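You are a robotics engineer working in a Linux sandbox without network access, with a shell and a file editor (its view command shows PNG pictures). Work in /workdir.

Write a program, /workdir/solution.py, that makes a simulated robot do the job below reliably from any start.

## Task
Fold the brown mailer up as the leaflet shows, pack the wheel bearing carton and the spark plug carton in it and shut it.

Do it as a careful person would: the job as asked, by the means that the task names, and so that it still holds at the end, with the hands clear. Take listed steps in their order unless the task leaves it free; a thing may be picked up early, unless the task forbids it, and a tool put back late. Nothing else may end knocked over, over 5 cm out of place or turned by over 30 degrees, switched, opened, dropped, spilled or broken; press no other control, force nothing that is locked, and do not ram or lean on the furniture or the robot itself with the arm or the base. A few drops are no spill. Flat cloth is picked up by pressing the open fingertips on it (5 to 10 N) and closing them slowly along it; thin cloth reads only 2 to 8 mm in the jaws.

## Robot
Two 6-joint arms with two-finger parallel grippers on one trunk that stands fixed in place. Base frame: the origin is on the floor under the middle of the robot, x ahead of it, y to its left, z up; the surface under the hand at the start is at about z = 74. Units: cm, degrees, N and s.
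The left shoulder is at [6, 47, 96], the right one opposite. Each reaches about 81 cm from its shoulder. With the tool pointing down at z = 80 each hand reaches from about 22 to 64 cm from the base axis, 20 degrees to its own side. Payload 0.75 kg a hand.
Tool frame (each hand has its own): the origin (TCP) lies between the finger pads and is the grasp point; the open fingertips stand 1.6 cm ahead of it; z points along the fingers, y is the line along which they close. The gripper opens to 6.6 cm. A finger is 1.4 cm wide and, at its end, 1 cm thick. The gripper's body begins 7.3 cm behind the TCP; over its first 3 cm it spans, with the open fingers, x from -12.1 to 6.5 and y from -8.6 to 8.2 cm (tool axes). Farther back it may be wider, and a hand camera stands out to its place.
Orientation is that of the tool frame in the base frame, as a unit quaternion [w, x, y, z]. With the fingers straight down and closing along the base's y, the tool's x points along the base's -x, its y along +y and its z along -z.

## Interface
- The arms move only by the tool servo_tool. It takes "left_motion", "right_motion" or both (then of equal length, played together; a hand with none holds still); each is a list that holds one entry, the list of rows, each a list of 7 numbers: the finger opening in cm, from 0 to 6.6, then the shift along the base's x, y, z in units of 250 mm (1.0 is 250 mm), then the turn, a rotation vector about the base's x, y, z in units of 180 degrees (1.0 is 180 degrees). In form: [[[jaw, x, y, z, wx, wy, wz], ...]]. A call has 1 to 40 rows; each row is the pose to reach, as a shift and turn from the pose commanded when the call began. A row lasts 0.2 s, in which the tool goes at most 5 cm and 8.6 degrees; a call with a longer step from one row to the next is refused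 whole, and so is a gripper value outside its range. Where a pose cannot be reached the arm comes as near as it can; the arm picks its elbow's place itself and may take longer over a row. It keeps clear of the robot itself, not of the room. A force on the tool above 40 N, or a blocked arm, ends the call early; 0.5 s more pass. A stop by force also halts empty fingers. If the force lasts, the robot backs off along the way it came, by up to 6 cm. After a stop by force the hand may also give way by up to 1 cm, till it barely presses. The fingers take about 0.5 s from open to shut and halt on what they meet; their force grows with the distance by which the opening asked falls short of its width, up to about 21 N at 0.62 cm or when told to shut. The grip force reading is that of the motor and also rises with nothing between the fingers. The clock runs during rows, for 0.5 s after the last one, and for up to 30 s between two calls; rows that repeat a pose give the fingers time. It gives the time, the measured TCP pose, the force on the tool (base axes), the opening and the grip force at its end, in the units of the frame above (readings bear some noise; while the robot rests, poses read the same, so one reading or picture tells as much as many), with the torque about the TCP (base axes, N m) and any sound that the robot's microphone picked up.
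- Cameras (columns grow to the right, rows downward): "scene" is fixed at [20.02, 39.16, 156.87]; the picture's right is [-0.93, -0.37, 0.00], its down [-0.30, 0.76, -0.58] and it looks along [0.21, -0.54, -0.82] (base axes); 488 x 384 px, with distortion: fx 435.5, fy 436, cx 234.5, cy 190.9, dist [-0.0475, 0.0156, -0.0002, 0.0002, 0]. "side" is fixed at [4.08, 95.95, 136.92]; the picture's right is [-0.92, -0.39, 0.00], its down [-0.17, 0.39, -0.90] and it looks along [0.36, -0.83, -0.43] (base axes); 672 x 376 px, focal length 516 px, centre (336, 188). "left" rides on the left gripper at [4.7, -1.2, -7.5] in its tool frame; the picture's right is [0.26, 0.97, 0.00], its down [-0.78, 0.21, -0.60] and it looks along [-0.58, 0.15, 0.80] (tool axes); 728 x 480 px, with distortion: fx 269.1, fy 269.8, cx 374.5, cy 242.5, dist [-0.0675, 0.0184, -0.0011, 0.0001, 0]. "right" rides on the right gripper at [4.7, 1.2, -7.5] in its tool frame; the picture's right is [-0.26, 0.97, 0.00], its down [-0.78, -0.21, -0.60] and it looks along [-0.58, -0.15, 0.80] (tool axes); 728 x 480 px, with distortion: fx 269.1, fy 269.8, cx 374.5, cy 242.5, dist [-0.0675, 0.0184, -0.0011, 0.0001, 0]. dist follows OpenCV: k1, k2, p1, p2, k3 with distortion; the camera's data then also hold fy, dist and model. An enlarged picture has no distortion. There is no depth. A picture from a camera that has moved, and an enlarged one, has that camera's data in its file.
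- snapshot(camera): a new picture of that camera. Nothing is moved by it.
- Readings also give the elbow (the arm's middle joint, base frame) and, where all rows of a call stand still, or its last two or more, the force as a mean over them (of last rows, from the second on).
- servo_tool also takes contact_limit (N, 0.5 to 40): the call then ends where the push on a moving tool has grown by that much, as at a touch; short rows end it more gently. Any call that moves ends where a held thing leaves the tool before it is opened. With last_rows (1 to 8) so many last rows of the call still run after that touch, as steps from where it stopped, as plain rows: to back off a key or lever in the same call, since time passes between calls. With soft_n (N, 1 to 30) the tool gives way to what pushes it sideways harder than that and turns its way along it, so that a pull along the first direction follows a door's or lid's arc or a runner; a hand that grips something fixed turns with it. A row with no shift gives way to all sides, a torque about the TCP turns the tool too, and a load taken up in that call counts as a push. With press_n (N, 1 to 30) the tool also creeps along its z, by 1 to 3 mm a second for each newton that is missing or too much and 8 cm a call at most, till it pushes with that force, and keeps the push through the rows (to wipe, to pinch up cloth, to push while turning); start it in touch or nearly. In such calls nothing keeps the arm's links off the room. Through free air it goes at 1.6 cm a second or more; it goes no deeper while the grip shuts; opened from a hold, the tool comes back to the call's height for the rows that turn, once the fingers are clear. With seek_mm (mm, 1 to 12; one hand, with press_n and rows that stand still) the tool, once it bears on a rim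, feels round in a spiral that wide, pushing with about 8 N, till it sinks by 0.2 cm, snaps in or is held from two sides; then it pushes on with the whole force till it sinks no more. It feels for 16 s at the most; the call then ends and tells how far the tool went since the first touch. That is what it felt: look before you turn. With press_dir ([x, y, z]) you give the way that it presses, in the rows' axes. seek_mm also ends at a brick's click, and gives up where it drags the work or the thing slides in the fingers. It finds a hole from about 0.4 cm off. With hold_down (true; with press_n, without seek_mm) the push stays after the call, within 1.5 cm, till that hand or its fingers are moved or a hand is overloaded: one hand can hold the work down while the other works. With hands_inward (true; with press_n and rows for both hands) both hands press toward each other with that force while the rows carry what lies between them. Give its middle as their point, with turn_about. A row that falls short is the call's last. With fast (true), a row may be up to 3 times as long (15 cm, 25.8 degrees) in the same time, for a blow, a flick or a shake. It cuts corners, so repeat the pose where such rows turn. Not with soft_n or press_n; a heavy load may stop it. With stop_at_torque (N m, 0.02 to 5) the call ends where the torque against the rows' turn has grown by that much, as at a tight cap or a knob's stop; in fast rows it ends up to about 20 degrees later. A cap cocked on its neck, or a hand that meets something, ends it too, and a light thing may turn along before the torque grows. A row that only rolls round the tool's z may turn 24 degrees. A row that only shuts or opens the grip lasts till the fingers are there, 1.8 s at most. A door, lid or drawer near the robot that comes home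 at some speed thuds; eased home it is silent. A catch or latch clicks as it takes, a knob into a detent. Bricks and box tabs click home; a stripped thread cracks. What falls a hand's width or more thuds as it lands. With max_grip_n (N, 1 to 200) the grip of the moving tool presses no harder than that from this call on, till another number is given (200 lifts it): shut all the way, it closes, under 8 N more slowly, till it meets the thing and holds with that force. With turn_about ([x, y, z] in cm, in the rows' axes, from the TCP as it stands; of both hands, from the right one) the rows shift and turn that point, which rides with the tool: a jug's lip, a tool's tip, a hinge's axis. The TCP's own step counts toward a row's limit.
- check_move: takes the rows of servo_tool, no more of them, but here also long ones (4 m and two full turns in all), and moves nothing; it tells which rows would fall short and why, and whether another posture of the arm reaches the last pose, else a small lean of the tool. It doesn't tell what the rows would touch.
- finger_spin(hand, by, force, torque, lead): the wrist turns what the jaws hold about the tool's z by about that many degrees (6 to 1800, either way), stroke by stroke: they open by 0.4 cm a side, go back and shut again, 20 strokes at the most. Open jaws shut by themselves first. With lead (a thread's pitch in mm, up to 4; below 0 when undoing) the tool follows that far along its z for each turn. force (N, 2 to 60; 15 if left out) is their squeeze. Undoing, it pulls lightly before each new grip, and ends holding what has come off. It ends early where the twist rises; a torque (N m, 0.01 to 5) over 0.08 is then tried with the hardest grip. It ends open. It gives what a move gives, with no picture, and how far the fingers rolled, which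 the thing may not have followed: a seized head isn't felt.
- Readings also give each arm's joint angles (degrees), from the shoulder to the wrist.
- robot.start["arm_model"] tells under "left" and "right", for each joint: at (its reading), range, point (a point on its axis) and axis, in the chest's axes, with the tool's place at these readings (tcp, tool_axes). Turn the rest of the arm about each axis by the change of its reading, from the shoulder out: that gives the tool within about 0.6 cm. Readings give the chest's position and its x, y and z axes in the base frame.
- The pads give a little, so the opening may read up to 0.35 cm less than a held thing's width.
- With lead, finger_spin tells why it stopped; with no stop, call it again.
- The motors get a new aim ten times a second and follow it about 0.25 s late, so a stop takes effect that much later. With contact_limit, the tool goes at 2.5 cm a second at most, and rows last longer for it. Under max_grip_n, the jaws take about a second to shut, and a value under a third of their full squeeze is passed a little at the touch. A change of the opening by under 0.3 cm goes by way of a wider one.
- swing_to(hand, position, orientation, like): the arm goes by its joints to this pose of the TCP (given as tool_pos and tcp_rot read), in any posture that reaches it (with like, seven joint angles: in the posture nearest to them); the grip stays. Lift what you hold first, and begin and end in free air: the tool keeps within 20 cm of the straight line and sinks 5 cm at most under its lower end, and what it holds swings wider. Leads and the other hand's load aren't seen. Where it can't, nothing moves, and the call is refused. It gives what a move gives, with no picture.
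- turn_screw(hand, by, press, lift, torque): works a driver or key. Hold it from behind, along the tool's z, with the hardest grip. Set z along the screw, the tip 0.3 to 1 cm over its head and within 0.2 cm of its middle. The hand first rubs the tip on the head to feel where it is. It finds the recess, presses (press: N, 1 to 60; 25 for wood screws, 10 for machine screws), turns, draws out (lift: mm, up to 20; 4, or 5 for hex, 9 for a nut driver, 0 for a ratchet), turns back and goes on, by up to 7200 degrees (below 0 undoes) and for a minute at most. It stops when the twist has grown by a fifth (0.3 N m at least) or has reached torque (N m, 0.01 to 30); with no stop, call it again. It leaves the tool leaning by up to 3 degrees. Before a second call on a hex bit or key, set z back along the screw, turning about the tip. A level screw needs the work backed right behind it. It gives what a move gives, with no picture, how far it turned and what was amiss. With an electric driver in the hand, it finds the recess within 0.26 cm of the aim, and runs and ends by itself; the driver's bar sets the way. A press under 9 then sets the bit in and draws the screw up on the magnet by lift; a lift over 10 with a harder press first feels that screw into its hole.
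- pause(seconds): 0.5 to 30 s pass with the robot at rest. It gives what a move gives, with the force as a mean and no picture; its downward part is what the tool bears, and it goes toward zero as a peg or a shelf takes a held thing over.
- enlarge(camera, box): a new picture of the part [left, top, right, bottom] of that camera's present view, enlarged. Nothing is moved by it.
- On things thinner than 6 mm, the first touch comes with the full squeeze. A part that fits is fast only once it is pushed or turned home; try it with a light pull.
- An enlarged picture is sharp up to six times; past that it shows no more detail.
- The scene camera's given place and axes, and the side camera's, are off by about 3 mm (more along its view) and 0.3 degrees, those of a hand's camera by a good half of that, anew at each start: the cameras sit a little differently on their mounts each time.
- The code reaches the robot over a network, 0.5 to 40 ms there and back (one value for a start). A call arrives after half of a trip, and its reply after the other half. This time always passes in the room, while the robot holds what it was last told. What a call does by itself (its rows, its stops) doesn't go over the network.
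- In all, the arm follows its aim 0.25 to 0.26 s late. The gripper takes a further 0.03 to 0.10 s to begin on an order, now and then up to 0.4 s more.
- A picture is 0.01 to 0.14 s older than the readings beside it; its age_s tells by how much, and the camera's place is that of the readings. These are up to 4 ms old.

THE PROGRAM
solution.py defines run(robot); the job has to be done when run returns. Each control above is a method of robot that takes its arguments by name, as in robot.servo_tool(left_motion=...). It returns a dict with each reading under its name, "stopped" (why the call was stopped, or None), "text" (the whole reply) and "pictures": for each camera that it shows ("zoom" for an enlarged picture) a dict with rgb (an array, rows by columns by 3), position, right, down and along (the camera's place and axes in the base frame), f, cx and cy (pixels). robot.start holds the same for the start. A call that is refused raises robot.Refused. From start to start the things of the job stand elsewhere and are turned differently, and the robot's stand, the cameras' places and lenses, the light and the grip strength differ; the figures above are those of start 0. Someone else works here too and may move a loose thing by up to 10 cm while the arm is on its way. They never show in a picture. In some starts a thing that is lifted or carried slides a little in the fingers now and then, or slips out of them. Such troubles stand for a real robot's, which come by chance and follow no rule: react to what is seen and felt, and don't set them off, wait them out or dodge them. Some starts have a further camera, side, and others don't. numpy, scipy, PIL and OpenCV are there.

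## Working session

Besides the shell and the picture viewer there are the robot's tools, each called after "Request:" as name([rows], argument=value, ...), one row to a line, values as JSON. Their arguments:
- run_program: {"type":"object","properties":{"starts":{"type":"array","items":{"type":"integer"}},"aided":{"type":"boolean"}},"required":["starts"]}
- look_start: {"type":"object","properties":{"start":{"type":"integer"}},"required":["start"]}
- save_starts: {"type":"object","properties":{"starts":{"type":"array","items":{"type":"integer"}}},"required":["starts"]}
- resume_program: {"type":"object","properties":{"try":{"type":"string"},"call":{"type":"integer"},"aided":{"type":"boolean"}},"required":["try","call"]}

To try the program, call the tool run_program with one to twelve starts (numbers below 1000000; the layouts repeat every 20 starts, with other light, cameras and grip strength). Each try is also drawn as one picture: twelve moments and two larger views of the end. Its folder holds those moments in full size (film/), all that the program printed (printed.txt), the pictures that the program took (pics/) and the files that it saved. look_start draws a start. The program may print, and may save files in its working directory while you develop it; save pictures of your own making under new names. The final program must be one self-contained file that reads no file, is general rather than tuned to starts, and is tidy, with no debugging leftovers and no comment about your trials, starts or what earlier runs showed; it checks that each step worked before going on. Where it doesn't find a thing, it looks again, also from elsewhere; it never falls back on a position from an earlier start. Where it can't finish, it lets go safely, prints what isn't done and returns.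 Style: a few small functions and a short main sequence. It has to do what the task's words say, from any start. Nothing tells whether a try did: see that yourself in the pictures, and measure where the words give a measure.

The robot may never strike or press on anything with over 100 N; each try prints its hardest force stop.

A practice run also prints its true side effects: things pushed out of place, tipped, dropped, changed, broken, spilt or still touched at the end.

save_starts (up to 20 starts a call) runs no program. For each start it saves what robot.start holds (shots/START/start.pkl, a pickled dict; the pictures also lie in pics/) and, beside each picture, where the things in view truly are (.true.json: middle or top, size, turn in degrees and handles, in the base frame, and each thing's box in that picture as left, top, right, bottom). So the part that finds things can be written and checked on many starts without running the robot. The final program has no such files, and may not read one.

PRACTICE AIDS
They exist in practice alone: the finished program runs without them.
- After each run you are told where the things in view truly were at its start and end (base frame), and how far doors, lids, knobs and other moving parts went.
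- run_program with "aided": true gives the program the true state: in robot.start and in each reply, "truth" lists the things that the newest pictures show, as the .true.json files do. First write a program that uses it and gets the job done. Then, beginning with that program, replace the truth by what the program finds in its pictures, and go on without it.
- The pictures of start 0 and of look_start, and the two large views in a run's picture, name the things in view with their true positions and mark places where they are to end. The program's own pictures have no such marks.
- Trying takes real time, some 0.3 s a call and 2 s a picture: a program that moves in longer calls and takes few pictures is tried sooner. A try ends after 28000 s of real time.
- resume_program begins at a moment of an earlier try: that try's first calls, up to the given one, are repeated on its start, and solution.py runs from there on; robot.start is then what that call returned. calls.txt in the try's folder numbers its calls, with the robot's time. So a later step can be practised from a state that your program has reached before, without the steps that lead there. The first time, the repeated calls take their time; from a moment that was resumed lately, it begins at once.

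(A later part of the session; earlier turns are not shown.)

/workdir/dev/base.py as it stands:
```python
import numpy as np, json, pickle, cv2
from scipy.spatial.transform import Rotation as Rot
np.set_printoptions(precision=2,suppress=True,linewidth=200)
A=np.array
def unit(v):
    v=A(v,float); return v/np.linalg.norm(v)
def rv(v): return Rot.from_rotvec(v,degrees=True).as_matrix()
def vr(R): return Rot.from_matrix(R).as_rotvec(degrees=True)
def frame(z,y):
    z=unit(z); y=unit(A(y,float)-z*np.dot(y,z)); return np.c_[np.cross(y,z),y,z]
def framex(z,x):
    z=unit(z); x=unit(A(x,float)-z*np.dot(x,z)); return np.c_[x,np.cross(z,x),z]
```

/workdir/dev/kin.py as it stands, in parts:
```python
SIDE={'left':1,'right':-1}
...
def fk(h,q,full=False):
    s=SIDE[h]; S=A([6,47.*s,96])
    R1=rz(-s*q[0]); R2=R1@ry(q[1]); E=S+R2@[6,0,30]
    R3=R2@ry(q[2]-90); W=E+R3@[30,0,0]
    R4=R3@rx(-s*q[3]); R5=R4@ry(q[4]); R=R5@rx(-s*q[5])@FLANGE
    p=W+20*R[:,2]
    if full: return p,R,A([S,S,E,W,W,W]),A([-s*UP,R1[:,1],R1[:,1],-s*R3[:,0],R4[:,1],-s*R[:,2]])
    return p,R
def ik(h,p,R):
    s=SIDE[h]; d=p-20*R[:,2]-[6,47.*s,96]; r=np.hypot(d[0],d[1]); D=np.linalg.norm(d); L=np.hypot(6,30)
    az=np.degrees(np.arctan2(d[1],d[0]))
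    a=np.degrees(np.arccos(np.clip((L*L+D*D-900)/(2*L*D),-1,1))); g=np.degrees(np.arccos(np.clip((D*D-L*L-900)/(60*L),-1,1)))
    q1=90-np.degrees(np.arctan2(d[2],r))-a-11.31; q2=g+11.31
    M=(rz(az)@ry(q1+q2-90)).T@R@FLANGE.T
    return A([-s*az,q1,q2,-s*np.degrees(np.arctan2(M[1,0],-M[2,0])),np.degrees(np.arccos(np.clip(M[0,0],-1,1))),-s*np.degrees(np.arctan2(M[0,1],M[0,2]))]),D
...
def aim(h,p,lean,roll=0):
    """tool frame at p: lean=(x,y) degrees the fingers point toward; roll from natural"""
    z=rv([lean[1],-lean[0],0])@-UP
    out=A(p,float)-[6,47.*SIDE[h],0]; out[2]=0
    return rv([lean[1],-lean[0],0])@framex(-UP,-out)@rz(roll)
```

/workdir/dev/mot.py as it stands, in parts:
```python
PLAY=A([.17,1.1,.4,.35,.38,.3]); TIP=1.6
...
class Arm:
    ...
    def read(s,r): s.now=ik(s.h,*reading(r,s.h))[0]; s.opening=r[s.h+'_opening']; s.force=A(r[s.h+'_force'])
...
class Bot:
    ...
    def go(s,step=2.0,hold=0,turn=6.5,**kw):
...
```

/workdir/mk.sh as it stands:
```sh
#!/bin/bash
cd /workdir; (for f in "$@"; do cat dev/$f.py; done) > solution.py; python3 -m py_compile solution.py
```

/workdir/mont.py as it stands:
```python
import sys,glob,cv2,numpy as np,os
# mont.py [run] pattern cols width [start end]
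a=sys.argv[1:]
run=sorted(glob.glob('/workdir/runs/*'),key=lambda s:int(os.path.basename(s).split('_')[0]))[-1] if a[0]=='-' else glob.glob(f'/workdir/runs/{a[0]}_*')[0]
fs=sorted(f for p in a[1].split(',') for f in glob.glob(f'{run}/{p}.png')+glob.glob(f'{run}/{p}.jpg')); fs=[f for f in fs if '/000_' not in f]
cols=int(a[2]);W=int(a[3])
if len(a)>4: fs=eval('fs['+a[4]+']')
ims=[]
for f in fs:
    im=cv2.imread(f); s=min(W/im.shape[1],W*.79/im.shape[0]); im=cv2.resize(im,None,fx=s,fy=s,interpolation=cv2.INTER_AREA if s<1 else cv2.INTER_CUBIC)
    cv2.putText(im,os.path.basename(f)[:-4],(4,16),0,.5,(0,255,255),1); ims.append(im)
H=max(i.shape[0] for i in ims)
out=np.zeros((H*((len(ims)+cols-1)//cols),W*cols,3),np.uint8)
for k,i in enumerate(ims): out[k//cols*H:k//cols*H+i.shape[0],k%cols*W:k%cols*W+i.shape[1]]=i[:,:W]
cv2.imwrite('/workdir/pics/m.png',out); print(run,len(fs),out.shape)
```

Request:
run_program(starts=[18,4], aided=true)

```text
start 18: the program ran to its end; ended at 192 s after 246 calls; force stops 0; side effects: mailer is still touched; picture: runs/012_start18/film.png
truly, at the start (base frame, cm): brown mailer middle [33.3, -0.6, 74.1], turned -94.0 degrees; wheel bearing carton middle [47.2, -22.3, 74.8], turned 144.0 degrees; brown mailer inside top [33.7, -0.6, 74.2], turned -94.0 degrees; spark plug carton middle [37.2, -27.0, 75.0], turned 60.0 degrees; brown mailer back wall middle [40.8, -1.1, 74.1], turned to -0.0 degrees (shut 90.0, open 0.0); brown mailer left outer wall middle [34.0, 10.9, 74.1], turned to -0.0 degrees (shut 90.0, open 0.0); brown mailer left back ear middle [41.3, 9.2, 74.1], turned to 0.0 degrees (shut 90.0, open 0.0); brown mailer right inner wall middle [32.1, -18.4, 74.1], turned to -0.0 degrees (shut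 90.0, open 0.0); brown mailer front wall middle [25.8, -0.1, 74.1], turned to 0.0 degrees (shut 90.0, open 0.0); brown mailer left wall top middle [34.2, 14.1, 74.1], turned to -0.0 degrees (shut 90.0, open 0.0); brown mailer left front ear middle [26.6, 10.2, 74.1], turned to -0.0 degrees (shut 90.0, open 0.0); brown mailer right wall top middle [32.3, -15.3, 74.1], turned to -0.0 degrees (shut 90.0, open 0.0); brown mailer right lid wing middle [47.6, -11.5, 74.1], turned to 0.0 degrees (shut 90.0, open 0.0); brown mailer left inner wall middle [34.4, 17.2, 74.1], turned to -0.0 degrees (shut 90.0, open 0.0); brown mailer lid middle [48.2, -1.6, 74.1], turned to -0.0 degrees (shut 90.0, open 0.0); brown mailer right back ear middle [39.9, -11.4, 74.1], turned to 0.0 degrees (shut 90.0, open 0.0)
truly, at the end (base frame, cm): brown mailer middle [34.1, 2.6, 74.1], turned -94.0 degrees; wheel bearing carton middle [47.2, -22.3, 74.8], turned 144.0 degrees; brown mailer inside top [34.5, 2.6, 74.2], turned -94.0 degrees; spark plug carton middle [37.2, -27.0, 75.0], turned 60.0 degrees; brown mailer right inner wall middle [32.7, -15.1, 74.1], turned to 0.0 degrees (shut 90.0, open 0.0); brown mailer front wall middle [26.6, 3.2, 74.1], turned to 0.3 degrees (shut 90.0, open 0.0); brown mailer back wall middle [41.6, 2.1, 74.1], turned to 0.1 degrees (shut 90.0, open 0.0); brown mailer right wall top middle [32.9, -12.0, 74.1], turned to -0.0 degrees (shut 90.0, open 0.0); brown mailer left outer wall middle [35.0, 14.2, 74.1], turned to 0.2 degrees (shut 90.0, open 0.0); brown mailer right outer wall middle [33.2, -8.9, 74.1], turned to 0.0 degrees (shut 90.0, open 0.0); brown mailer left front ear middle [27.6, 13.5, 74.1], turned to 0.0 degrees (shut 90.0, open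 0.0); brown mailer left back ear middle [42.3, 12.4, 74.1], turned to 0.0 degrees (shut 90.0, open 0.0); brown mailer right back ear middle [40.6, -8.2, 74.1], turned to 0.0 degrees (shut 90.0, open 0.0); brown mailer left wall top middle [35.3, 17.3, 74.1], turned to 0.1 degrees (shut 90.0, open 0.0); brown mailer right front ear middle [25.9, -7.1, 74.1], turned to 0.0 degrees (shut 90.0, open 0.0); brown mailer lid middle [49.0, 1.5, 74.1], turned to -0.1 degrees (shut 90.0, open 0.0)
truly, parts that move: brown mailer back wall turns from 90 (shut) to 0 (open) degrees: -0 at the start, -0 to 0.1 on the way, 0.1 at the end; brown mailer left outer wall turns from 90 (shut) to 0 (open) degrees: -0 at the start, -0 to 0.3 on the way, 0.2 at the end; brown mailer left back ear turns from 90 (shut) to 0 (open) degrees: 0 at the start, 0 to 0 on the way, 0 at the end; brown mailer right inner wall turns from 90 (shut) to 0 (open) degrees: -0 at the start, -0.1 to 1.1 on the way, 0 at the end; brown mailer front wall turns from 90 (shut) to 0 (open) degrees: 0 at the start, 0 to 0.4 on the way, 0.3 at the end; brown mailer left wall top turns from 90 (shut) to 0 (open) degrees: -0 at the start, -0 to 0.1 on the way, 0.1 at the end; brown mailer left front ear turns from 90 (shut) to 0 (open) degrees: -0 at the start, -0 to -0 on the way, 0 at the end; brown mailer right wall top turns from 90 (shut) to 0 (open) degrees: -0 at the start, -0.1 to 1.1 on the way, -0 at the end
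 push t166 [20.41  2.41  0.37] 4.83 0.1 [-2. -2. -0.] 0.0 0.7 0.7 y2.67
  lift t168 [19.81  2.22  0.91] 3.22 0.1 [ 4.  3. -8.] 0.0 0.7 0.7 y2.67
  lift t168 [19.81  2.22  0.91] 3.22 0.1 [ 4.  3. -8.] 0.0 0.7 0.7 y2.67
    {'x': 34.1, 'y': 2.7, 'yaw': -94.5, 'innerR': 0.7, 'topR': 0.7}
== 1 20 c
 appr t171 |r [ 35.2 -15.3  77. ] e[-0.   0.1 -0.1] F[4. 2. 5.] j6.0
 appr t172 |r [ 35.1 -15.3  75.8] e[-0.1  0.1  0. ] F[3. 2. 5.] j6.0
touch t173 |r [ 35.  -15.4  75.2] e[-0.2  0.   0.4] F[-2. -6. 23.] j6.1
  down t173 [20.73  2.32  0.19] 6.06 1.9 [-2. -6. 23.] 0.0 0.7 0.7 y2.66
[-0.7   0.33 -0.51 -0.34 -0.34 -0.34  0.05  0.05  0.87  1.09  0.61  0.61  0.61  1.12  0.24  0.92  0.99  1.82  0.99  0.7   0.77]
  free t189 [20.75  2.31  0.19] 6.02 0.0 [-1. -0. -2.] 0.0 0.7 0.7 y2.64
  push t190 [20.21  2.26  0.38] 4.8 0.0 [-1.  1. -1.] 0.0 -0.0 0.0 y2.64
  lift t191 [20.46  2.13  0.36] 4.8 0.0 [ 3.  2. -6.] 0.0 -0.0 0.0 y2.64
  lift t191 [20.46  2.13  0.36] 4.8 0.0 [ 3.  2. -6.] 0.0 -0.0 0.0 y2.64

start 4: the program ran to its end; ended at 36 s after 33 calls; force stops 2, the hardest at 50 N; side effects: mailer is still touched; picture: runs/012_start4/film.png
truly, at the start (base frame, cm): brown mailer middle [40.0, 5.6, 74.1], turned 175.0 degrees; wheel bearing carton middle [29.5, -22.6, 74.8], turned -13.0 degrees; brown mailer inside top [39.9, 5.2, 74.2], turned 175.0 degrees; spark plug carton middle [45.3, -25.4, 75.0], turned -125.0 degrees; brown mailer right front ear middle [30.4, 13.9, 74.1], turned to -0.0 degrees (shut 90.0, open 0.0); brown mailer right outer wall middle [28.5, 6.7, 74.1], turned to -0.0 degrees (shut 90.0, open 0.0); brown mailer front wall middle [40.7, 13.1, 74.1], turned to 0.0 degrees (shut 90.0, open 0.0); brown mailer right wall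 top middle [25.3, 7.0, 74.1], turned to -0.0 degrees (shut 90.0, open 0.0); brown mailer right inner wall middle [22.2, 7.3, 74.1], turned to -0.0 degrees (shut 90.0, open 0.0); brown mailer right back ear middle [29.0, -0.8, 74.1], turned to 0.0 degrees (shut 90.0, open 0.0); brown mailer back wall middle [39.3, -1.9, 74.1], turned to -0.0 degrees (shut 90.0, open 0.0); brown mailer left front ear middle [50.9, 12.0, 74.1], turned to -0.0 degrees (shut 90.0, open 0.0); brown mailer left outer wall middle [51.5, 4.6, 74.1], turned to -0.0 degrees (shut 90.0, open 0.0); brown mailer tuck flap middle [37.9, -16.4, 74.1], turned to -0.0 degrees (shut 90.0, open 0.0); brown mailer right lid wing middle [28.7, -8.4, 74.1], turned to 0.0 degrees (shut 90.0, open 0.0); brown mailer left back ear middle [49.6, -2.7, 74.1], turned to 0.0 degrees (shut 90.0, open 0.0)
truly, at the end (base frame, cm): brown mailer middle [40.1, 1.8, 74.1], turned 177.0 degrees; wheel bearing carton middle [29.2, -23.0, 74.8], turned -20.0 degrees; brown mailer inside top [40.1, 1.4, 74.2], turned 177.0 degrees; spark plug carton middle [45.3, -25.4, 75.0], turned -125.0 degrees; brown mailer front wall middle [40.5, 9.3, 74.1], turned to 0.1 degrees (shut 90.0, open 0.0); brown mailer tuck flap middle [39.0, -20.3, 74.1], turned to -0.0 degrees (shut 90.0, open 0.0); brown mailer right front ear middle [30.2, 9.7, 74.1], turned to 0.0 degrees (shut 90.0, open 0.0); brown mailer back wall middle [39.8, -5.8, 74.1], turned to -0.0 degrees (shut 90.0, open 0.0); brown mailer left front ear middle [50.8, 8.6, 74.1], turned to 0.0 degrees (shut 90.0, open 0.0); brown mailer right outer wall middle [28.6, 2.4, 74.1], turned to 0.0 degrees (shut 90.0, open 0.0); brown mailer left outer wall middle [51.7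, 1.2, 74.1], turned to 0.0 degrees (shut 90.0, open 0.0); brown mailer right wall top middle [25.4, 2.5, 74.1], turned to 0.0 degrees (shut 90.0, open 0.0); brown mailer right back ear middle [29.5, -5.1, 74.1], turned to 0.1 degrees (shut 90.0, open 0.0); brown mailer lid middle [39.4, -13.2, 74.1], turned to 0.0 degrees (shut 90.0, open 0.0); brown mailer left back ear middle [50.1, -6.1, 74.1], turned to 0.1 degrees (shut 90.0, open 0.0); brown mailer left wall top middle [54.9, 1.0, 74.1], turned to 0.0 degrees (shut 90.0, open 0.0)
truly, parts that move: brown mailer right front ear turns from 90 (shut) to 0 (open) degrees: -0 at the start, -0 to -0 on the way, 0 at the end; brown mailer right outer wall turns from 90 (shut) to 0 (open) degrees: -0 at the start, -0 to -0 on the way, 0 at the end; brown mailer front wall turns from 90 (shut) to 0 (open) degrees: 0 at the start, 0 to 0.1 on the way, 0.1 at the end; brown mailer right wall top turns from 90 (shut) to 0 (open) degrees: -0 at the start, -0 to -0 on the way, 0 at the end; brown mailer right inner wall turns from 90 (shut) to 0 (open) degrees: -0 at the start, -0 to -0 on the way, -0 at the end; brown mailer right back ear turns from 90 (shut) to 0 (open) degrees: 0 at the start, 0 to 0.1 on the way, 0.1 at the end; brown mailer back wall turns from 90 (shut) to 0 (open) degrees: -0 at the start, -0 to -0 on the way, -0 at the end; brown mailer left front ear turns from 90 (shut) to 0 (open) degrees: -0 at the start, -0 to -0 on the way, 0 at the end
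ight hand): the force on the tool passed its limit at 50 N (the readings are from after the stop); the commanded pose is now the measured one []
STOP stopped in row 3 (right hand): the force on the tool passed its limit at 40 N (the readings are from after the stop); the commanded pose is now the measured one []
up t27 |r [ 39.4 -24.9  74.3] e[-0. -0. -0.] F[ 0. -1.  2.] j0.0
    {'x': 40.1, 'y': 1.8, 'yaw': 177.2}
up t28 |r [ 38.7 -21.3  74.6] e[-0.3 -0.1 -0.4] F[ 1. -1. -7.] j0.0
    {'x': 40.1, 'y': 1.8, 'yaw': 177.2}
up t30 |r [ 38.8 -20.7  76.6] e[-0.2 -0.1 -0.4] F[-1. -0. -9.] j0.0
    {'x': 40.1, 'y': 1.8, 'yaw': 177.2}
up t31 |r [ 38.9 -20.2  79.5] e[-0.1 -0.  -0.5] F[-1. -0. -9.] j0.0
    {'x': 40.1, 'y': 1.8, 'yaw': 177.2}
up t32 |r [ 39.  -19.1  82.4] e[-0.1  0.  -0.6] F[ 0.  0. -9.] j0.0
    {'x': 40.1, 'y': 1.8, 'yaw': 177.2}
up t34 |r [ 39.1 -17.2  85.5] e[-0.1 -0.  -0.5] F[ 1.  1. -9.] j0.0
    {'x': 40.1, 'y': 1.8, 'yaw': 177.2}
    {'x': 40.1, 'y': 1.8, 'yaw': 177.2}
```

```bash
cd /workdir && grep -v '^$' runs/012_start18/printed.txt | grep -v appr | cut -c1-170; grep -v '^$' runs/012_start4/printed.txt | head -16 | cut -c1-150; python3 mont.py 012_start18 'pics/*' 4 400 2>/dev/null || true
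```

```text
    {'x': 33.3, 'y': -0.6, 'yaw': -93.7}
== 0 3 a
touch t6 |r [ 34.3 -18.7  74.1] e[-0.3 -0.1  0.2] F[-14. -11.  15.] j6.1
  down t6 [21.05  2.25 -0.08] 6.07 1.7 [-14. -11.  15.] -0.0 -0.0 -0.0 y-0.61
  0 t8 [21.05  2.25 -0.07] 6.08 2.1 [-11.  -9.   8.] -0.0 -0.0 -0.0 y-0.61
  1 t8 [21.03  2.25 -0.07] 6.04 1.7 [-10.  -9.   7.] -0.0 -0.0 -0.0 y-0.61
  2 t9 [21.03  2.26 -0.07] 6.03 1.3 [-9. -7.  5.] -0.0 -0.0 -0.0 y-0.61
  3 t10 [20.98  2.29 -0.07] 5.99 0.1 [-7. -7.  4.] -0.0 -0.0 -0.0 y-0.61
  4 t11 [20.95  2.31 -0.04] 5.99 0.0 [-8. -7.  4.] -0.0 -0.0 -0.0 y-0.61
  5 t11 [20.94  2.33 -0.03] 5.99 0.1 [-9. -7.  4.] -0.0 -0.0 -0.0 y-0.61
  6 t12 [20.92  2.34 -0.03] 5.99 0.0 [-5. -4.  2.] -0.0 -0.0 -0.0 y-0.61
  7 t13 [20.91  2.36 -0.03] 5.99 0.0 [-6. -5.  2.] -0.0 -0.0 -0.0 y-0.61
  8 t14 [20.9   2.39 -0.02] 5.99 0.1 [-6. -5.  2.] -0.0 -0.0 -0.0 y-0.61
  9 t14 [20.89  2.4  -0.02] 5.99 0.1 [-5. -4.  1.] -0.0 -0.0 -0.0 y-0.61
  10 t15 [20.89  2.41 -0.01] 5.99 0.0 [-3. -2. -1.] -0.0 -0.0 -0.0 y-0.61
  11 t16 [20.89  2.41 -0.01] 5.99 0.1 [-2. -2. -1.] -0.0 -0.0 -0.0 y-0.61
  12 t17 [20.91  2.4  -0.  ] 5.99 0.1 [-2. -1. -1.] -0.0 -0.0 -0.0 y-0.61
[0.68 1.52 1.62 1.64 1.17 4.15 5.13 5.12 5.11 6.55 6.54 7.53 7.53 8.22]
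  free t17 [20.91  2.4  -0.  ] 5.99 0.1 [-2. -1. -1.] -0.0 -0.0 -0.0 y-0.61
  push t18 [20.79  2.44  0.05] 4.8 0.0 [-2. -1.  0.] 0.0 -0.0 -0.0 y-0.24
  lift t19 [20.76  2.14  0.33] 3.25 0.1 [ 1.  1. -8.] -0.0 0.0 0.0 y0.27
  lift t19 [20.76  2.14  0.33] 3.25 0.1 [ 1.  1. -8.] -0.0 0.0 0.0 y0.27
    {'x': 33.4, 'y': 0.3, 'yaw': -94.0}
== 0 3 b
touch t25 |r [ 34.7 -17.7  74.1] e[0.  0.1 0.2] F[ 1.  2. 12.] j6.1
  down t25 [20.85  2.52 -0.04] 6.06 0.9 [ 1.  2. 12.] -0.0 0.0 0.0 y0.27
[ 0.05  0.13  0.16  0.16  0.16  0.16  0.19  0.19  0.11  0.25  0.25  0.25  0.2   0.21  0.21 -0.57 -0.99 -1.5  -2.5  -1.93 -2.02]
  free t41 [21.13  2.27 -0.06] 6.01 0.1 [ 2.  3. -3.] -0.0 0.0 0.0 y0.27
  push t42 [20.72  2.24 -0.03] 4.85 0.0 [ 5.  5. -1.] 0.0 -0.0 -0.0 y0.43
  lift t43 [21.04  2.23  0.6 ] 0.86 0.1 [ 6.  7. -8.] 0.1 -0.1 -0.1 y2.55
  lift t43 [21.04  2.23  0.6 ] 0.86 0.1 [ 6.  7. -8.] 0.1 -0.1 -0.1 y2.55
    {'x': 33.7, 'y': 2.5, 'yaw': -94.8}
== 0 20 a
touch t49 |r [ 34.9 -15.5  75.2] e[ 0.2 -0.   0.5] F[-5. -7. 16.] j6.0
  down t49 [20.71  2.66  0.19] 6.01 1.8 [-5. -7. 16.] 0.1 -0.1 -0.1 y2.55
[ 0.87 -0.1  -0.1   0.1  -0.07  0.45  0.1   0.79  0.76  0.59  1.36  1.3   1.13  1.82  1.82  1.85  1.65  1.65  0.65  1.48  1.07]
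  free t65 [20.74  2.58  0.2 ] 5.94 0.0 [ 2.  1. -2.] 0.1 -0.1 -0.1 y2.55
  push t66 [20.25  2.54  0.39] 4.86 0.0 [ 2.  2. -2.] 0.1 -0.1 -0.1 y2.55
  lift t67 [19.68  2.32  1.14] 3.23 0.1 [ 5.  5. -8.] 0.1 -0.1 -0.1 y2.55
  lift t67 [19.68  2.32  1.14] 3.23 0.1 [ 5.  5. -8.] 0.1 -0.1 -0.1 y2.55
    {'x': 33.7, 'y': 2.5, 'yaw': -94.8}
== 0 20 b
touch t73 |r [ 34.7 -15.5  75.3] e[-0.   0.   0.5] F[-9. -9. 21.] j6.1
  down t73 [20.75  2.44  0.21] 6.07 1.3 [-9. -9. 21.] 0.1 -0.1 -0.1 y2.55
[-0.22 -0.05 -0.05 -0.22  0.46  0.46  0.29  1.19  1.02  0.02  0.03  0.75  0.75  0.56  0.72  0.38  0.38  1.28  0.75 -1.28 -1.45]
  free t88 [20.8   2.41  0.19] 6.02 0.0 [-2. -1. -0.] 0.1 -0.1 -0.1 y2.55
  push t89 [20.2   2.4   0.41] 4.82 0.0 [ 0.  2. -0.] 0.1 -0.1 -0.1 y2.55
  lift t90 [18.63  2.05  1.33] 0.9 0.1 [ 3.  3. -8.] 0.1 -0.1 -0.1 y2.55
  lift t90 [18.63  2.05  1.33] 0.9 0.1 [ 3.  3. -8.] 0.1 -0.1 -0.1 y2.55
    {'x': 33.7, 'y': 2.5, 'yaw': -94.8}
touch t98 |l [33.9  4.6 74.2] e[0.  0.1 0.5] F[-10.  14.  11.] j0.0
    {'x': 33.8, 'y': 2.5, 'yaw': -94.7}
== 1 3 a
touch t102 |r [ 34.7 -15.7  74.1] e[-0.1 -0.1  0.2] F[-5. -4. 10.] j6.0
  down t102 [20.89  2.32 -0.07] 5.99 0.5 [-5. -4. 10.] 0.1 -0.0 -0.1 y2.32
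[-0.63 -0.63 -0.07 -0.07  0.02  0.02 -0.    0.    0.03  0.91  0.91  0.91  1.46  1.37  1.37  1.37  4.06  3.83  3.17  2.29  2.62]
  free t118 [20.89  2.3  -0.04] 5.98 0.3 [ 4.  4. -2.] 0.1 -0.0 -0.1 y2.19
  push t119 [20.71  2.27 -0.08] 4.8 1.9 [ 4.  1. -2.] 0.0 0.0 0.0 y2.34
  lift t120 [20.7   2.05  0.38] 3.23 1.7 [ 6.  2. -7.] 0.5 1.1 1.1 y2.74
  lift t120 [20.7   2.05  0.38] 3.23 1.7 [ 6.  2. -7.] 0.5 1.1 1.1 y2.74
    {'x': 34.0, 'y': 2.7, 'yaw': -94.5, 'innerR': 1.1, 'topR': 1.1}
== 1 3 c
touch t126 |r [ 35.2 -15.4  74.1] e[ 0.  -0.1  0.2] F[ 0. -2. 10.] j6.0
  down t126 [21.01  2.52 -0.05] 6.03 0.6 [ 0. -2. 10.] 0.5 1.1 1.1 y2.73
[-1.04 -1.04 -1.04 -1.04 -1.01 -1.01 -1.   -0.98 -0.98  0.02  0.12  0.12  0.12 -0.92 -0.34  2.11  1.    1.01  1.01  0.5   0.5 ]
  free t141 [21.22  2.3  -0.04] 6.02 0.1 [ 1. -2. -2.] 0.5 1.1 1.1 y2.71
  push t142 [20.7   2.22 -0.01] 4.83 0.3 [-1. -1. -1.] 0.0 1.0 1.0 y2.70
  lift t143 [20.89  2.02  0.03] 4.86 0.1 [ 2.  1. -6.] 0.0 1.0 1.0 y2.70
  lift t143 [20.89  2.02  0.03] 4.86 0.1 [ 2.  1. -6.] 0.0 1.0 1.0 y2.70
    {'x': 34.1, 'y': 2.7, 'yaw': -94.5, 'innerR': 1.0, 'topR': 1.0}
== 1 20 a
touch t150 |r [ 35.2 -15.4  75.3] e[ 0.  -0.1  0.5] F[-6. -8. 20.] j6.1
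  down t150 [20.86  2.48  0.2 ] 6.13 3.0 [-6. -8. 20.] 0.0 1.0 1.0 y2.70
[-0.49 -0.32 -0.15  0.41  1.41  1.41 -0.1  -0.1   0.64  0.64  1.15  1.07  1.07  0.47  1.47  0.79  0.98  0.81  0.2   0.37  0.54]
  free t165 [20.85  2.42  0.2 ] 6.01 0.1 [ 2.  2. -2.] 0.0 0.9 1.0 y2.67
  push t166 [20.41  2.41  0.37] 4.83 0.1 [-2. -2. -0.] 0.0 0.7 0.7 y2.67
  lift t168 [19.81  2.22  0.91] 3.22 0.1 [ 4.  3. -8.] 0.0 0.7 0.7 y2.67
  lift t168 [19.81  2.22  0.91] 3.22 0.1 [ 4.  3. -8.] 0.0 0.7 0.7 y2.67
    {'x': 34.1, 'y': 2.7, 'yaw': -94.5, 'innerR': 0.7, 'topR': 0.7}
== 1 20 c
touch t173 |r [ 35.  -15.4  75.2] e[-0.2  0.   0.4] F[-2. -6. 23.] j6.1
  down t173 [20.73  2.32  0.19] 6.06 1.9 [-2. -6. 23.] 0.0 0.7 0.7 y2.66
[-0.7   0.33 -0.51 -0.34 -0.34 -0.34  0.05  0.05  0.87  1.09  0.61  0.61  0.61  1.12  0.24  0.92  0.99  1.82  0.99  0.7   0.77]
  free t189 [20.75  2.31  0.19] 6.02 0.0 [-1. -0. -2.] 0.0 0.7 0.7 y2.64
  push t190 [20.21  2.26  0.38] 4.8 0.0 [-1.  1. -1.] 0.0 -0.0 0.0 y2.64
  lift t191 [20.46  2.13  0.36] 4.8 0.0 [ 3.  2. -6.] 0.0 -0.0 0.0 y2.64
  lift t191 [20.46  2.13  0.36] 4.8 0.0 [ 3.  2. -6.] 0.0 -0.0 0.0 y2.64
    {'x': 40.0, 'y': 5.6, 'yaw': 174.7}
 appr t4 |r [39.1 -1.  75. ] e[-0.4 -0.6 -1. ] F[1. 1. 5.] j0.0
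 appr t5 |r [39.1 -0.8 74.2] e[-0.4 -0.4 -0.5] F[-12. -17.   5.] j0.0
touch t6 |r [39.5 -0.3 74.2] e[0.  0.1 0.4] F[ -9. -15.   8.] j0.0
drag t9 |r [39.6 -5.1 74.2] e[0.2 0.3 0.4] F[12. 16. -6.] j0.0
    {'x': 40.1, 'y': 4.3, 'yaw': 175.8}
drag t11 |r [39.7 -9.9 74.1] e[0.3 0.5 0.4] F[11. 13. -6.] j0.0
    {'x': 39.9, 'y': 2.4, 'yaw': 177.0}
drag t13 |r [ 39.5 -15.2  74.2] e[0.1 0.2 0.5] F[10. 11. -6.] j0.0
    {'x': 39.9, 'y': 2.1, 'yaw': 177.2}
drag t15 |r [ 39.6 -20.1  74.4] e[0.1 0.3 0.7] F[10.  9. -8.] j0.0
    {'x': 39.9, 'y': 2.1, 'yaw': 177.2}
 appr t20 |l [39.8  5.4 75.8] e[-0.3  0.3 -0.2] F[ 1. -1.  5.] j0.0
 appr t21 |l [40.   5.3 74.6] e[-0.   0.3 -0.1] F[-4.  4.  6.] j0.0
touch t23 |l [40.3  4.9 74.4] e[ 0.3 -0.2  0.6] F[-7.  8. 13.] j0.0
    {'x': 40.1, 'y': 1.8, 'yaw': 177.3}
```

```bash
cd /workdir && cat > dev/e7.py <<'E'
def run(robot):
    b=Bot(robot); rng=np.random.default_rng(1); log=[]
    global PLAY; PLAY=PLAY*0
    def order(s,p,R,tense=False): return p-TIP*R[:,2],R
    Arm.order=order
    def rec(k):
        for h,a in b.arm.items(): log.append((h,k,ik(h,*a.cmd)[0],a.now.copy(),A(b.r[h+'_force']),A(b.r[h+'_torque']),b.r['stopped']))
    for i in range(22):
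        g={}
        for h,s in SIDE.items():
            p=A([rng.uniform(28,48),s*rng.uniform(14,30) if i%2==(s>0) else s*rng.uniform(-2,12),rng.uniform(84,92)])
            if i%2==(s>0): p[1]=s*rng.uniform(27,36); p[2]+=3
            g[h]=(p,aim(h,p,(rng.uniform(-5,25),-s*rng.uniform(-5,25)),rng.uniform(-60,60)),0)
        b.go(**g,step=4.5); rec(0)
        for k in range(3):
            d=rng.normal(size=3)*1.5; w=rng.normal(size=3)*3
            b.go(**{h:(a.goal[0]+d,rv(w)@a.goal[1]) for h,a in b.arm.items()},step=rng.choice([.5,1,3])); rec(1)
    pickle.dump(log,open('log.pkl','wb')); print('\n'*1500)
E
./mk.sh base kin vis mot x e7
```

```text
(no output)
```

Request:
run_program(starts=[18,4,29], aided=true)

```text
start 18: the program ran to its end; ended at 151 s after 88 calls; force stops 0; side effects: none; picture: runs/013_start18/film.png
truly, at the start (base frame, cm): brown mailer middle [33.3, -0.6, 74.1], turned -94.0 degrees; wheel bearing carton middle [47.2, -22.3, 74.8], turned 144.0 degrees; brown mailer inside top [33.7, -0.6, 74.2], turned -94.0 degrees; spark plug carton middle [37.2, -27.0, 75.0], turned 60.0 degrees; brown mailer back wall middle [40.8, -1.1, 74.1], turned to -0.0 degrees (shut 90.0, open 0.0); brown mailer left outer wall middle [34.0, 10.9, 74.1], turned to -0.0 degrees (shut 90.0, open 0.0); brown mailer left back ear middle [41.3, 9.2, 74.1], turned to 0.0 degrees (shut 90.0, open 0.0); brown mailer right inner wall middle [32.1, -18.4, 74.1], turned to -0.0 degrees (shut 90.0, open 0.0); brown mailer front wall middle [25.8, -0.1, 74.1], turned to 0.0 degrees (shut 90.0, open 0.0); brown mailer left wall top middle [34.2, 14.1, 74.1], turned to -0.0 degrees (shut 90.0, open 0.0); brown mailer left front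 ear middle [26.6, 10.2, 74.1], turned to -0.0 degrees (shut 90.0, open 0.0); brown mailer right wall top middle [32.3, -15.3, 74.1], turned to -0.0 degrees (shut 90.0, open 0.0); brown mailer right lid wing middle [47.6, -11.5, 74.1], turned to 0.0 degrees (shut 90.0, open 0.0); brown mailer left inner wall middle [34.4, 17.2, 74.1], turned to -0.0 degrees (shut 90.0, open 0.0); brown mailer lid middle [48.2, -1.6, 74.1], turned to -0.0 degrees (shut 90.0, open 0.0); brown mailer right back ear middle [39.9, -11.4, 74.1], turned to 0.0 degrees (shut 90.0, open 0.0)
truly, at the end (base frame, cm): brown mailer middle [33.3, -0.6, 74.1], turned -94.0 degrees; wheel bearing carton middle [47.2, -22.3, 74.8], turned 144.0 degrees; brown mailer inside top [33.7, -0.6, 74.2], turned -94.0 degrees; spark plug carton middle [37.2, -27.0, 75.0], turned 60.0 degrees; brown mailer front wall middle [25.8, -0.1, 74.1], turned to 0.0 degrees (shut 90.0, open 0.0); brown mailer right outer wall middle [32.5, -12.1, 74.1], turned to -0.0 degrees (shut 90.0, open 0.0); brown mailer right front ear middle [25.2, -10.4, 74.1], turned to -0.0 degrees (shut 90.0, open 0.0); brown mailer back wall middle [40.8, -1.1, 74.1], turned to -0.0 degrees (shut 90.0, open 0.0); brown mailer right back ear middle [39.9, -11.4, 74.1], turned to 0.0 degrees (shut 90.0, open 0.0); brown mailer right wall top middle [32.3, -15.3, 74.1], turned to -0.0 degrees (shut 90.0, open 0.0); folded work t-shirt middle [45.2, 40.5, 76.9], turned -89.0 degrees; brown mailer right inner wall middle [32.1, -18.4, 74.1], turned to -0.0 degrees (shut 90.0, open 0.0); brown mailer left front ear middle [26.6, 10.2, 74.1], turned to -0.0 degrees (shut 90.0, open 0.0); brown mailer left outer wall middle [34.0, 10.9, 74.1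], turned to -0.0 degrees (shut 90.0, open 0.0); folded work t-shirt middle [44.7, 40.7, 74.9], turned -91.0 degrees; brown mailer left back ear middle [41.3, 9.2, 74.1], turned to 0.0 degrees (shut 90.0, open 0.0)
truly, parts that move: brown mailer back wall turns from 90 (shut) to 0 (open) degrees: -0 at the start, -0 to -0 on the way, -0 at the end; brown mailer left outer wall turns from 90 (shut) to 0 (open) degrees: -0 at the start, -0 to -0 on the way, -0 at the end; brown mailer left back ear turns from 90 (shut) to 0 (open) degrees: 0 at the start, 0 to 0 on the way, 0 at the end; brown mailer right inner wall turns from 90 (shut) to 0 (open) degrees: -0 at the start, -0 to -0 on the way, -0 at the end; brown mailer front wall turns from 90 (shut) to 0 (open) degrees: 0 at the start, 0 to 0 on the way, 0 at the end; brown mailer left wall top turns from 90 (shut) to 0 (open) degrees: -0 at the start, -0 to -0 on the way, -0 at the end; brown mailer left front ear turns from 90 (shut) to 0 (open) degrees: -0 at the start, -0 to -0 on the way, -0 at the end; brown mailer right wall top turns from 90 (shut) to 0 (open) degrees: -0 at the start, -0 to -0 on the way, -0 at the end
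STOP None ['right hand out of reach, approached as far as the arm can: row 2 (row 2: the arm is stretched; short by 0.6 cm and 1.0 degrees)']

start 4: the program ran to its end; ended at 151 s after 88 calls; force stops 0; side effects: none; picture: runs/013_start4/film.png
truly, at the start (base frame, cm): brown mailer middle [40.0, 5.6, 74.1], turned 175.0 degrees; wheel bearing carton middle [29.5, -22.6, 74.8], turned -13.0 degrees; brown mailer inside top [39.9, 5.2, 74.2], turned 175.0 degrees; spark plug carton middle [45.3, -25.4, 75.0], turned -125.0 degrees; brown mailer right front ear middle [30.4, 13.9, 74.1], turned to -0.0 degrees (shut 90.0, open 0.0); brown mailer right outer wall middle [28.5, 6.7, 74.1], turned to -0.0 degrees (shut 90.0, open 0.0); brown mailer front wall middle [40.7, 13.1, 74.1], turned to 0.0 degrees (shut 90.0, open 0.0); brown mailer right wall top middle [25.3, 7.0, 74.1], turned to -0.0 degrees (shut 90.0, open 0.0); brown mailer right inner wall middle [22.2, 7.3, 74.1], turned to -0.0 degrees (shut 90.0, open 0.0); brown mailer right back ear middle [29.0, -0.8, 74.1], turned to 0.0 degrees (shut 90.0, open 0.0); brown mailer back wall middle [39.3, -1.9, 74.1], turned to -0.0 degrees (shut 90.0, open 0.0); brown mailer left front ear middle [50.9, 12.0, 74.1], turned to -0.0 degrees (shut 90.0, open 0.0); brown mailer left outer wall middle [51.5, 4.6, 74.1], turned to -0.0 degrees (shut 90.0, open 0.0); brown mailer tuck flap middle [37.9, -16.4, 74.1], turned to -0.0 degrees (shut 90.0, open 0.0); brown mailer right lid wing middle [28.7, -8.4, 74.1], turned to 0.0 degrees (shut 90.0, open 0.0); brown mailer left back ear middle [49.6, -2.7, 74.1], turned to 0.0 degrees (shut 90.0, open 0.0)
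truly, at the end (base frame, cm): brown mailer middle [40.0, 5.6, 74.1], turned 175.0 degrees; wheel bearing carton middle [29.5, -22.6, 74.8], turned -13.0 degrees; brown mailer inside top [39.9, 5.2, 74.2], turned 175.0 degrees; spark plug carton middle [45.3, -25.4, 75.0], turned -125.0 degrees; brown mailer right lid wing middle [28.7, -8.4, 74.1], turned to 0.0 degrees (shut 90.0, open 0.0); brown mailer right back ear middle [29.0, -0.8, 74.1], turned to 0.0 degrees (shut 90.0, open 0.0); brown mailer lid middle [38.6, -9.3, 74.1], turned to -0.0 degrees (shut 90.0, open 0.0); brown mailer back wall middle [39.3, -1.9, 74.1], turned to -0.0 degrees (shut 90.0, open 0.0); brown mailer tuck flap middle [37.9, -16.4, 74.1], turned to -0.0 degrees (shut 90.0, open 0.0); brown mailer right outer wall middle [28.5, 6.7, 74.1], turned to -0.0 degrees (shut 90.0, open 0.0); brown mailer right wall top middle [25.3, 7.0, 74.1], turned to -0.0 degrees (shut 90.0, open 0.0); folded work t-shirt middle [45.2, 40.5, 76.9], turned -89.0 degrees; brown mailer right inner wall middle [22.2, 7.3, 74.1], turned to -0.0 degrees (shut 90.0, open 0.0); folded work t-shirt middle [44.7, 40.7, 74.9], turned -91.0 degrees; brown mailer left lid wing middle [48.5, -10.3, 74.1], turned to 0.0 degrees (shut 90.0, open 0.0); brown mailer left back ear middle [49.6, -2.7, 74.1], turned to 0.0 degrees (shut 90.0, open 0.0)
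truly, parts that move: brown mailer right front ear turns from 90 (shut) to 0 (open) degrees: -0 at the start, -0 to -0 on the way, -0 at the end; brown mailer right outer wall turns from 90 (shut) to 0 (open) degrees: -0 at the start, -0 to -0 on the way, -0 at the end; brown mailer front wall turns from 90 (shut) to 0 (open) degrees: 0 at the start, 0 to 0 on the way, 0 at the end; brown mailer right wall top turns from 90 (shut) to 0 (open) degrees: -0 at the start, -0 to -0 on the way, -0 at the end; brown mailer right inner wall turns from 90 (shut) to 0 (open) degrees: -0 at the start, -0 to -0 on the way, -0 at the end; brown mailer right back ear turns from 90 (shut) to 0 (open) degrees: 0 at the start, 0 to 0 on the way, 0 at the end; brown mailer back wall turns from 90 (shut) to 0 (open) degrees: -0 at the start, -0 to -0 on the way, -0 at the end; brown mailer left front ear turns from 90 (shut) to 0 (open) degrees: -0 at the start, -0 to -0 on the way, -0 at the end
STOP None ['right hand out of reach, approached as far as the arm can: row 2 (row 2: the arm is stretched; short by 0.6 cm and 1.0 degrees)']

start 29: the program ran to its end; ended at 154 s after 88 calls; force stops 0; side effects: none; picture: runs/013_start29/film.png
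truly, at the start (base frame, cm): brown mailer middle [32.7, 4.7, 74.1], turned -64.0 degrees; wheel bearing carton middle [53.9, -20.9, 74.8], turned -137.0 degrees; brown mailer inside top [33.0, 4.9, 74.2], turned -64.0 degrees; spark plug carton middle [30.4, -25.4, 75.0], turned 151.0 degrees; brown mailer right inner wall middle [40.5, -11.3, 74.1], turned to -0.0 degrees (shut 90.0, open 0.0); brown mailer back wall middle [39.4, 8.1, 74.1], turned to -0.0 degrees (shut 90.0, open 0.0); brown mailer left back ear middle [34.7, 17.2, 74.1], turned to 0.0 degrees (shut 90.0, open 0.0); brown mailer left outer wall middle [27.6, 15.1, 74.1], turned to -0.0 degrees (shut 90.0, open 0.0); brown mailer right wall top middle [39.2, -8.5, 74.1], turned to -0.0 degrees (shut 90.0, open 0.0); brown mailer left wall top middle [26.2, 17.9, 74.1], turned to -0.0 degrees (shut 90.0, open 0.0); brown mailer front wall middle [25.9, 1.4, 74.1], turned to 0.0 degrees (shut 90.0, open 0.0); brown mailer left front ear middle [21.5, 10.7, 74.1], turned to -0.0 degrees (shut 90.0, open 0.0); brown mailer lid middle [46.1, 11.3, 74.1], turned to -0.0 degrees (shut 90.0, open 0.0); brown mailer right outer wall middle [37.8, -5.6, 74.1], turned to -0.0 degrees (shut 90.0, open 0.0); brown mailer left lid wing middle [41.8, 20.3, 74.1], turned to 0.0 degrees (shut 90.0, open 0.0); brown mailer left inner wall middle [24.8, 20.7, 74.1], turned to -0.0 degrees (shut 90.0, open 0.0)
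truly, at the end (base frame, cm): brown mailer middle [32.7, 4.7, 74.1], turned -64.0 degrees; wheel bearing carton middle [53.9, -20.9, 74.8], turned -137.0 degrees; brown mailer inside top [33.0, 4.9, 74.2], turned -64.0 degrees; spark plug carton middle [30.4, -25.4, 75.0], turned 151.0 degrees; brown mailer right front ear middle [30.6, -7.8, 74.1], turned to -0.0 degrees (shut 90.0, open 0.0); brown mailer right outer wall middle [37.8, -5.6, 74.1], turned to -0.0 degrees (shut 90.0, open 0.0); brown mailer front wall middle [25.9, 1.4, 74.1], turned to 0.0 degrees (shut 90.0, open 0.0); brown mailer right wall top middle [39.2, -8.5, 74.1], turned to -0.0 degrees (shut 90.0, open 0.0); brown mailer right inner wall middle [40.5, -11.3, 74.1], turned to -0.0 degrees (shut 90.0, open 0.0); brown mailer right back ear middle [43.8, -1.3, 74.1], turned to 0.0 degrees (shut 90.0, open 0.0); folded work t-shirt middle [45.2, 40.5, 76.9], turned -89.0 degrees; brown mailer back wall middle [39.4, 8.1, 74.1], turned to -0.0 degrees (shut 90.0, open 0.0); folded work t-shirt middle [44.7, 40.7, 74.9], turned -91.0 degrees; brown mailer left front ear middle [21.5, 10.7, 74.1], turned to -0.0 degrees (shut 90.0, open 0.0); brown mailer left inner wall middle [24.8, 20.7, 74.1], turned to -0.0 degrees (shut 90.0, open 0.0); brown mailer left outer wall middle [27.6, 15.1, 74.1], turned to -0.0 degrees (shut 90.0, open 0.0)
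truly, parts that move: brown mailer right inner wall turns from 90 (shut) to 0 (open) degrees: -0 at the start, -0 to -0 on the way, -0 at the end; brown mailer back wall turns from 90 (shut) to 0 (open) degrees: -0 at the start, -0 to -0 on the way, -0 at the end; brown mailer left back ear turns from 90 (shut) to 0 (open) degrees: 0 at the start, 0 to 0 on the way, 0 at the end; brown mailer left outer wall turns from 90 (shut) to 0 (open) degrees: -0 at the start, -0 to -0 on the way, -0 at the end; brown mailer right wall top turns from 90 (shut) to 0 (open) degrees: -0 at the start, -0 to -0 on the way, -0 at the end; brown mailer left wall top turns from 90 (shut) to 0 (open) degrees: -0 at the start, -0 to -0 on the way, -0 at the end; brown mailer front wall turns from 90 (shut) to 0 (open) degrees: 0 at the start, 0 to 0 on the way, 0 at the end; brown mailer left front ear turns from 90 (shut) to 0 (open) degrees: -0 at the start, -0 to -0 on the way, -0 at the end
STOP None ['right hand out of reach, approached as far as the arm can: row 2 (row 2: the arm is stretched; short by 0.7 cm and 1.0 degrees)']
```

```bash
cd /workdir && cat > plot.py <<'E'
import numpy as np,cv2
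def plots(items,cols,W=260,H=200,out='pics/m.png'):
    ims=[]
    for title,*series in items:
        im=np.full((H,W,3),255,'u1'); X=np.concatenate([s[0] for s in series]);Y=np.concatenate([s[1] for s in series])
        x0,x1,y0,y1=X.min(),X.max()+1e-9,Y.min(),Y.max()+1e-9
        f=lambda x,y:(int(8+(x-x0)/(x1-x0)*(W-16)),int(H-16-(y-y0)/(y1-y0)*(H-34)))
        cv2.line(im,f(x0,0),f(x1,0),(200,200,200));cv2.line(im,f(0,y0),f(0,y1),(200,200,200))
        for s,c in zip(series,[(255,0,0),(0,0,255),(0,150,0),(0,0,0),(200,0,200),(0,160,200)]*5):
            for x,y in zip(*s): cv2.circle(im,f(x,y),1,c,-1)
        cv2.putText(im,f'{title} y[{y0:.2f},{y1:.2f}]',(2,11),0,.4,(0,0,0));cv2.putText(im,f'x[{x0:.2f},{x1:.2f}]',(2,H-3),0,.4,(0,0,0));cv2.rectangle(im,(0,0),(W-1,H-1),(0,0,0));ims.append(im)
    while len(ims)%cols: ims.append(ims[0]*0)
    cv2.imwrite(out,np.vstack([np.hstack(ims[i:i+cols]) for i in range(0,len(ims),cols)]))
E
cat > t.py <<'E'
exec(open('dev/base.py').read());exec(open('dev/kin.py').read())
from plot import plots
it=[[],[],[]]
D={}
for s in (18,4,29):
  L=pickle.load(open(f'runs/013_start{s}/log.pkl','rb'))
  for h in SIDE:
    R=[]
    for hh,k,qc,q,F,T,st in L:
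        if hh!=h: continue
        p,Q,O,Ax=fk(h,q,True); tau=A([a@(np.cross((p-o)/100,F)+T) for o,a in zip(O,Ax)])
        G=[ [a@np.cross((c-o)/100,[0,0,-9.81]) for o,a in zip(O,Ax)] for c in (O[2],O[3],p)]
        R.append((qc-q,tau,q,A(G)))
    D[s,h]=[A(x) for x in zip(*R)]
for j in range(6):
    it[0].append((f'J{j} tau vs e',*[(d[0][:,j],d[1][:,j]) for d in D.values()]))
    it[1].append((f'J{j} e vs grav',*[(d[3][:,2,j],d[0][:,j]) for d in D.values()]))
    it[2].append((f'J{j} e vs dq',*[(np.clip(np.diff(d[2][:,j]+d[0][:,j]),-8,8),d[0][1:,j]) for d in D.values()]))
plots(sum(it,[]),6,W=270,H=260)
E
python3 t.py
```

```text
(no output)
```

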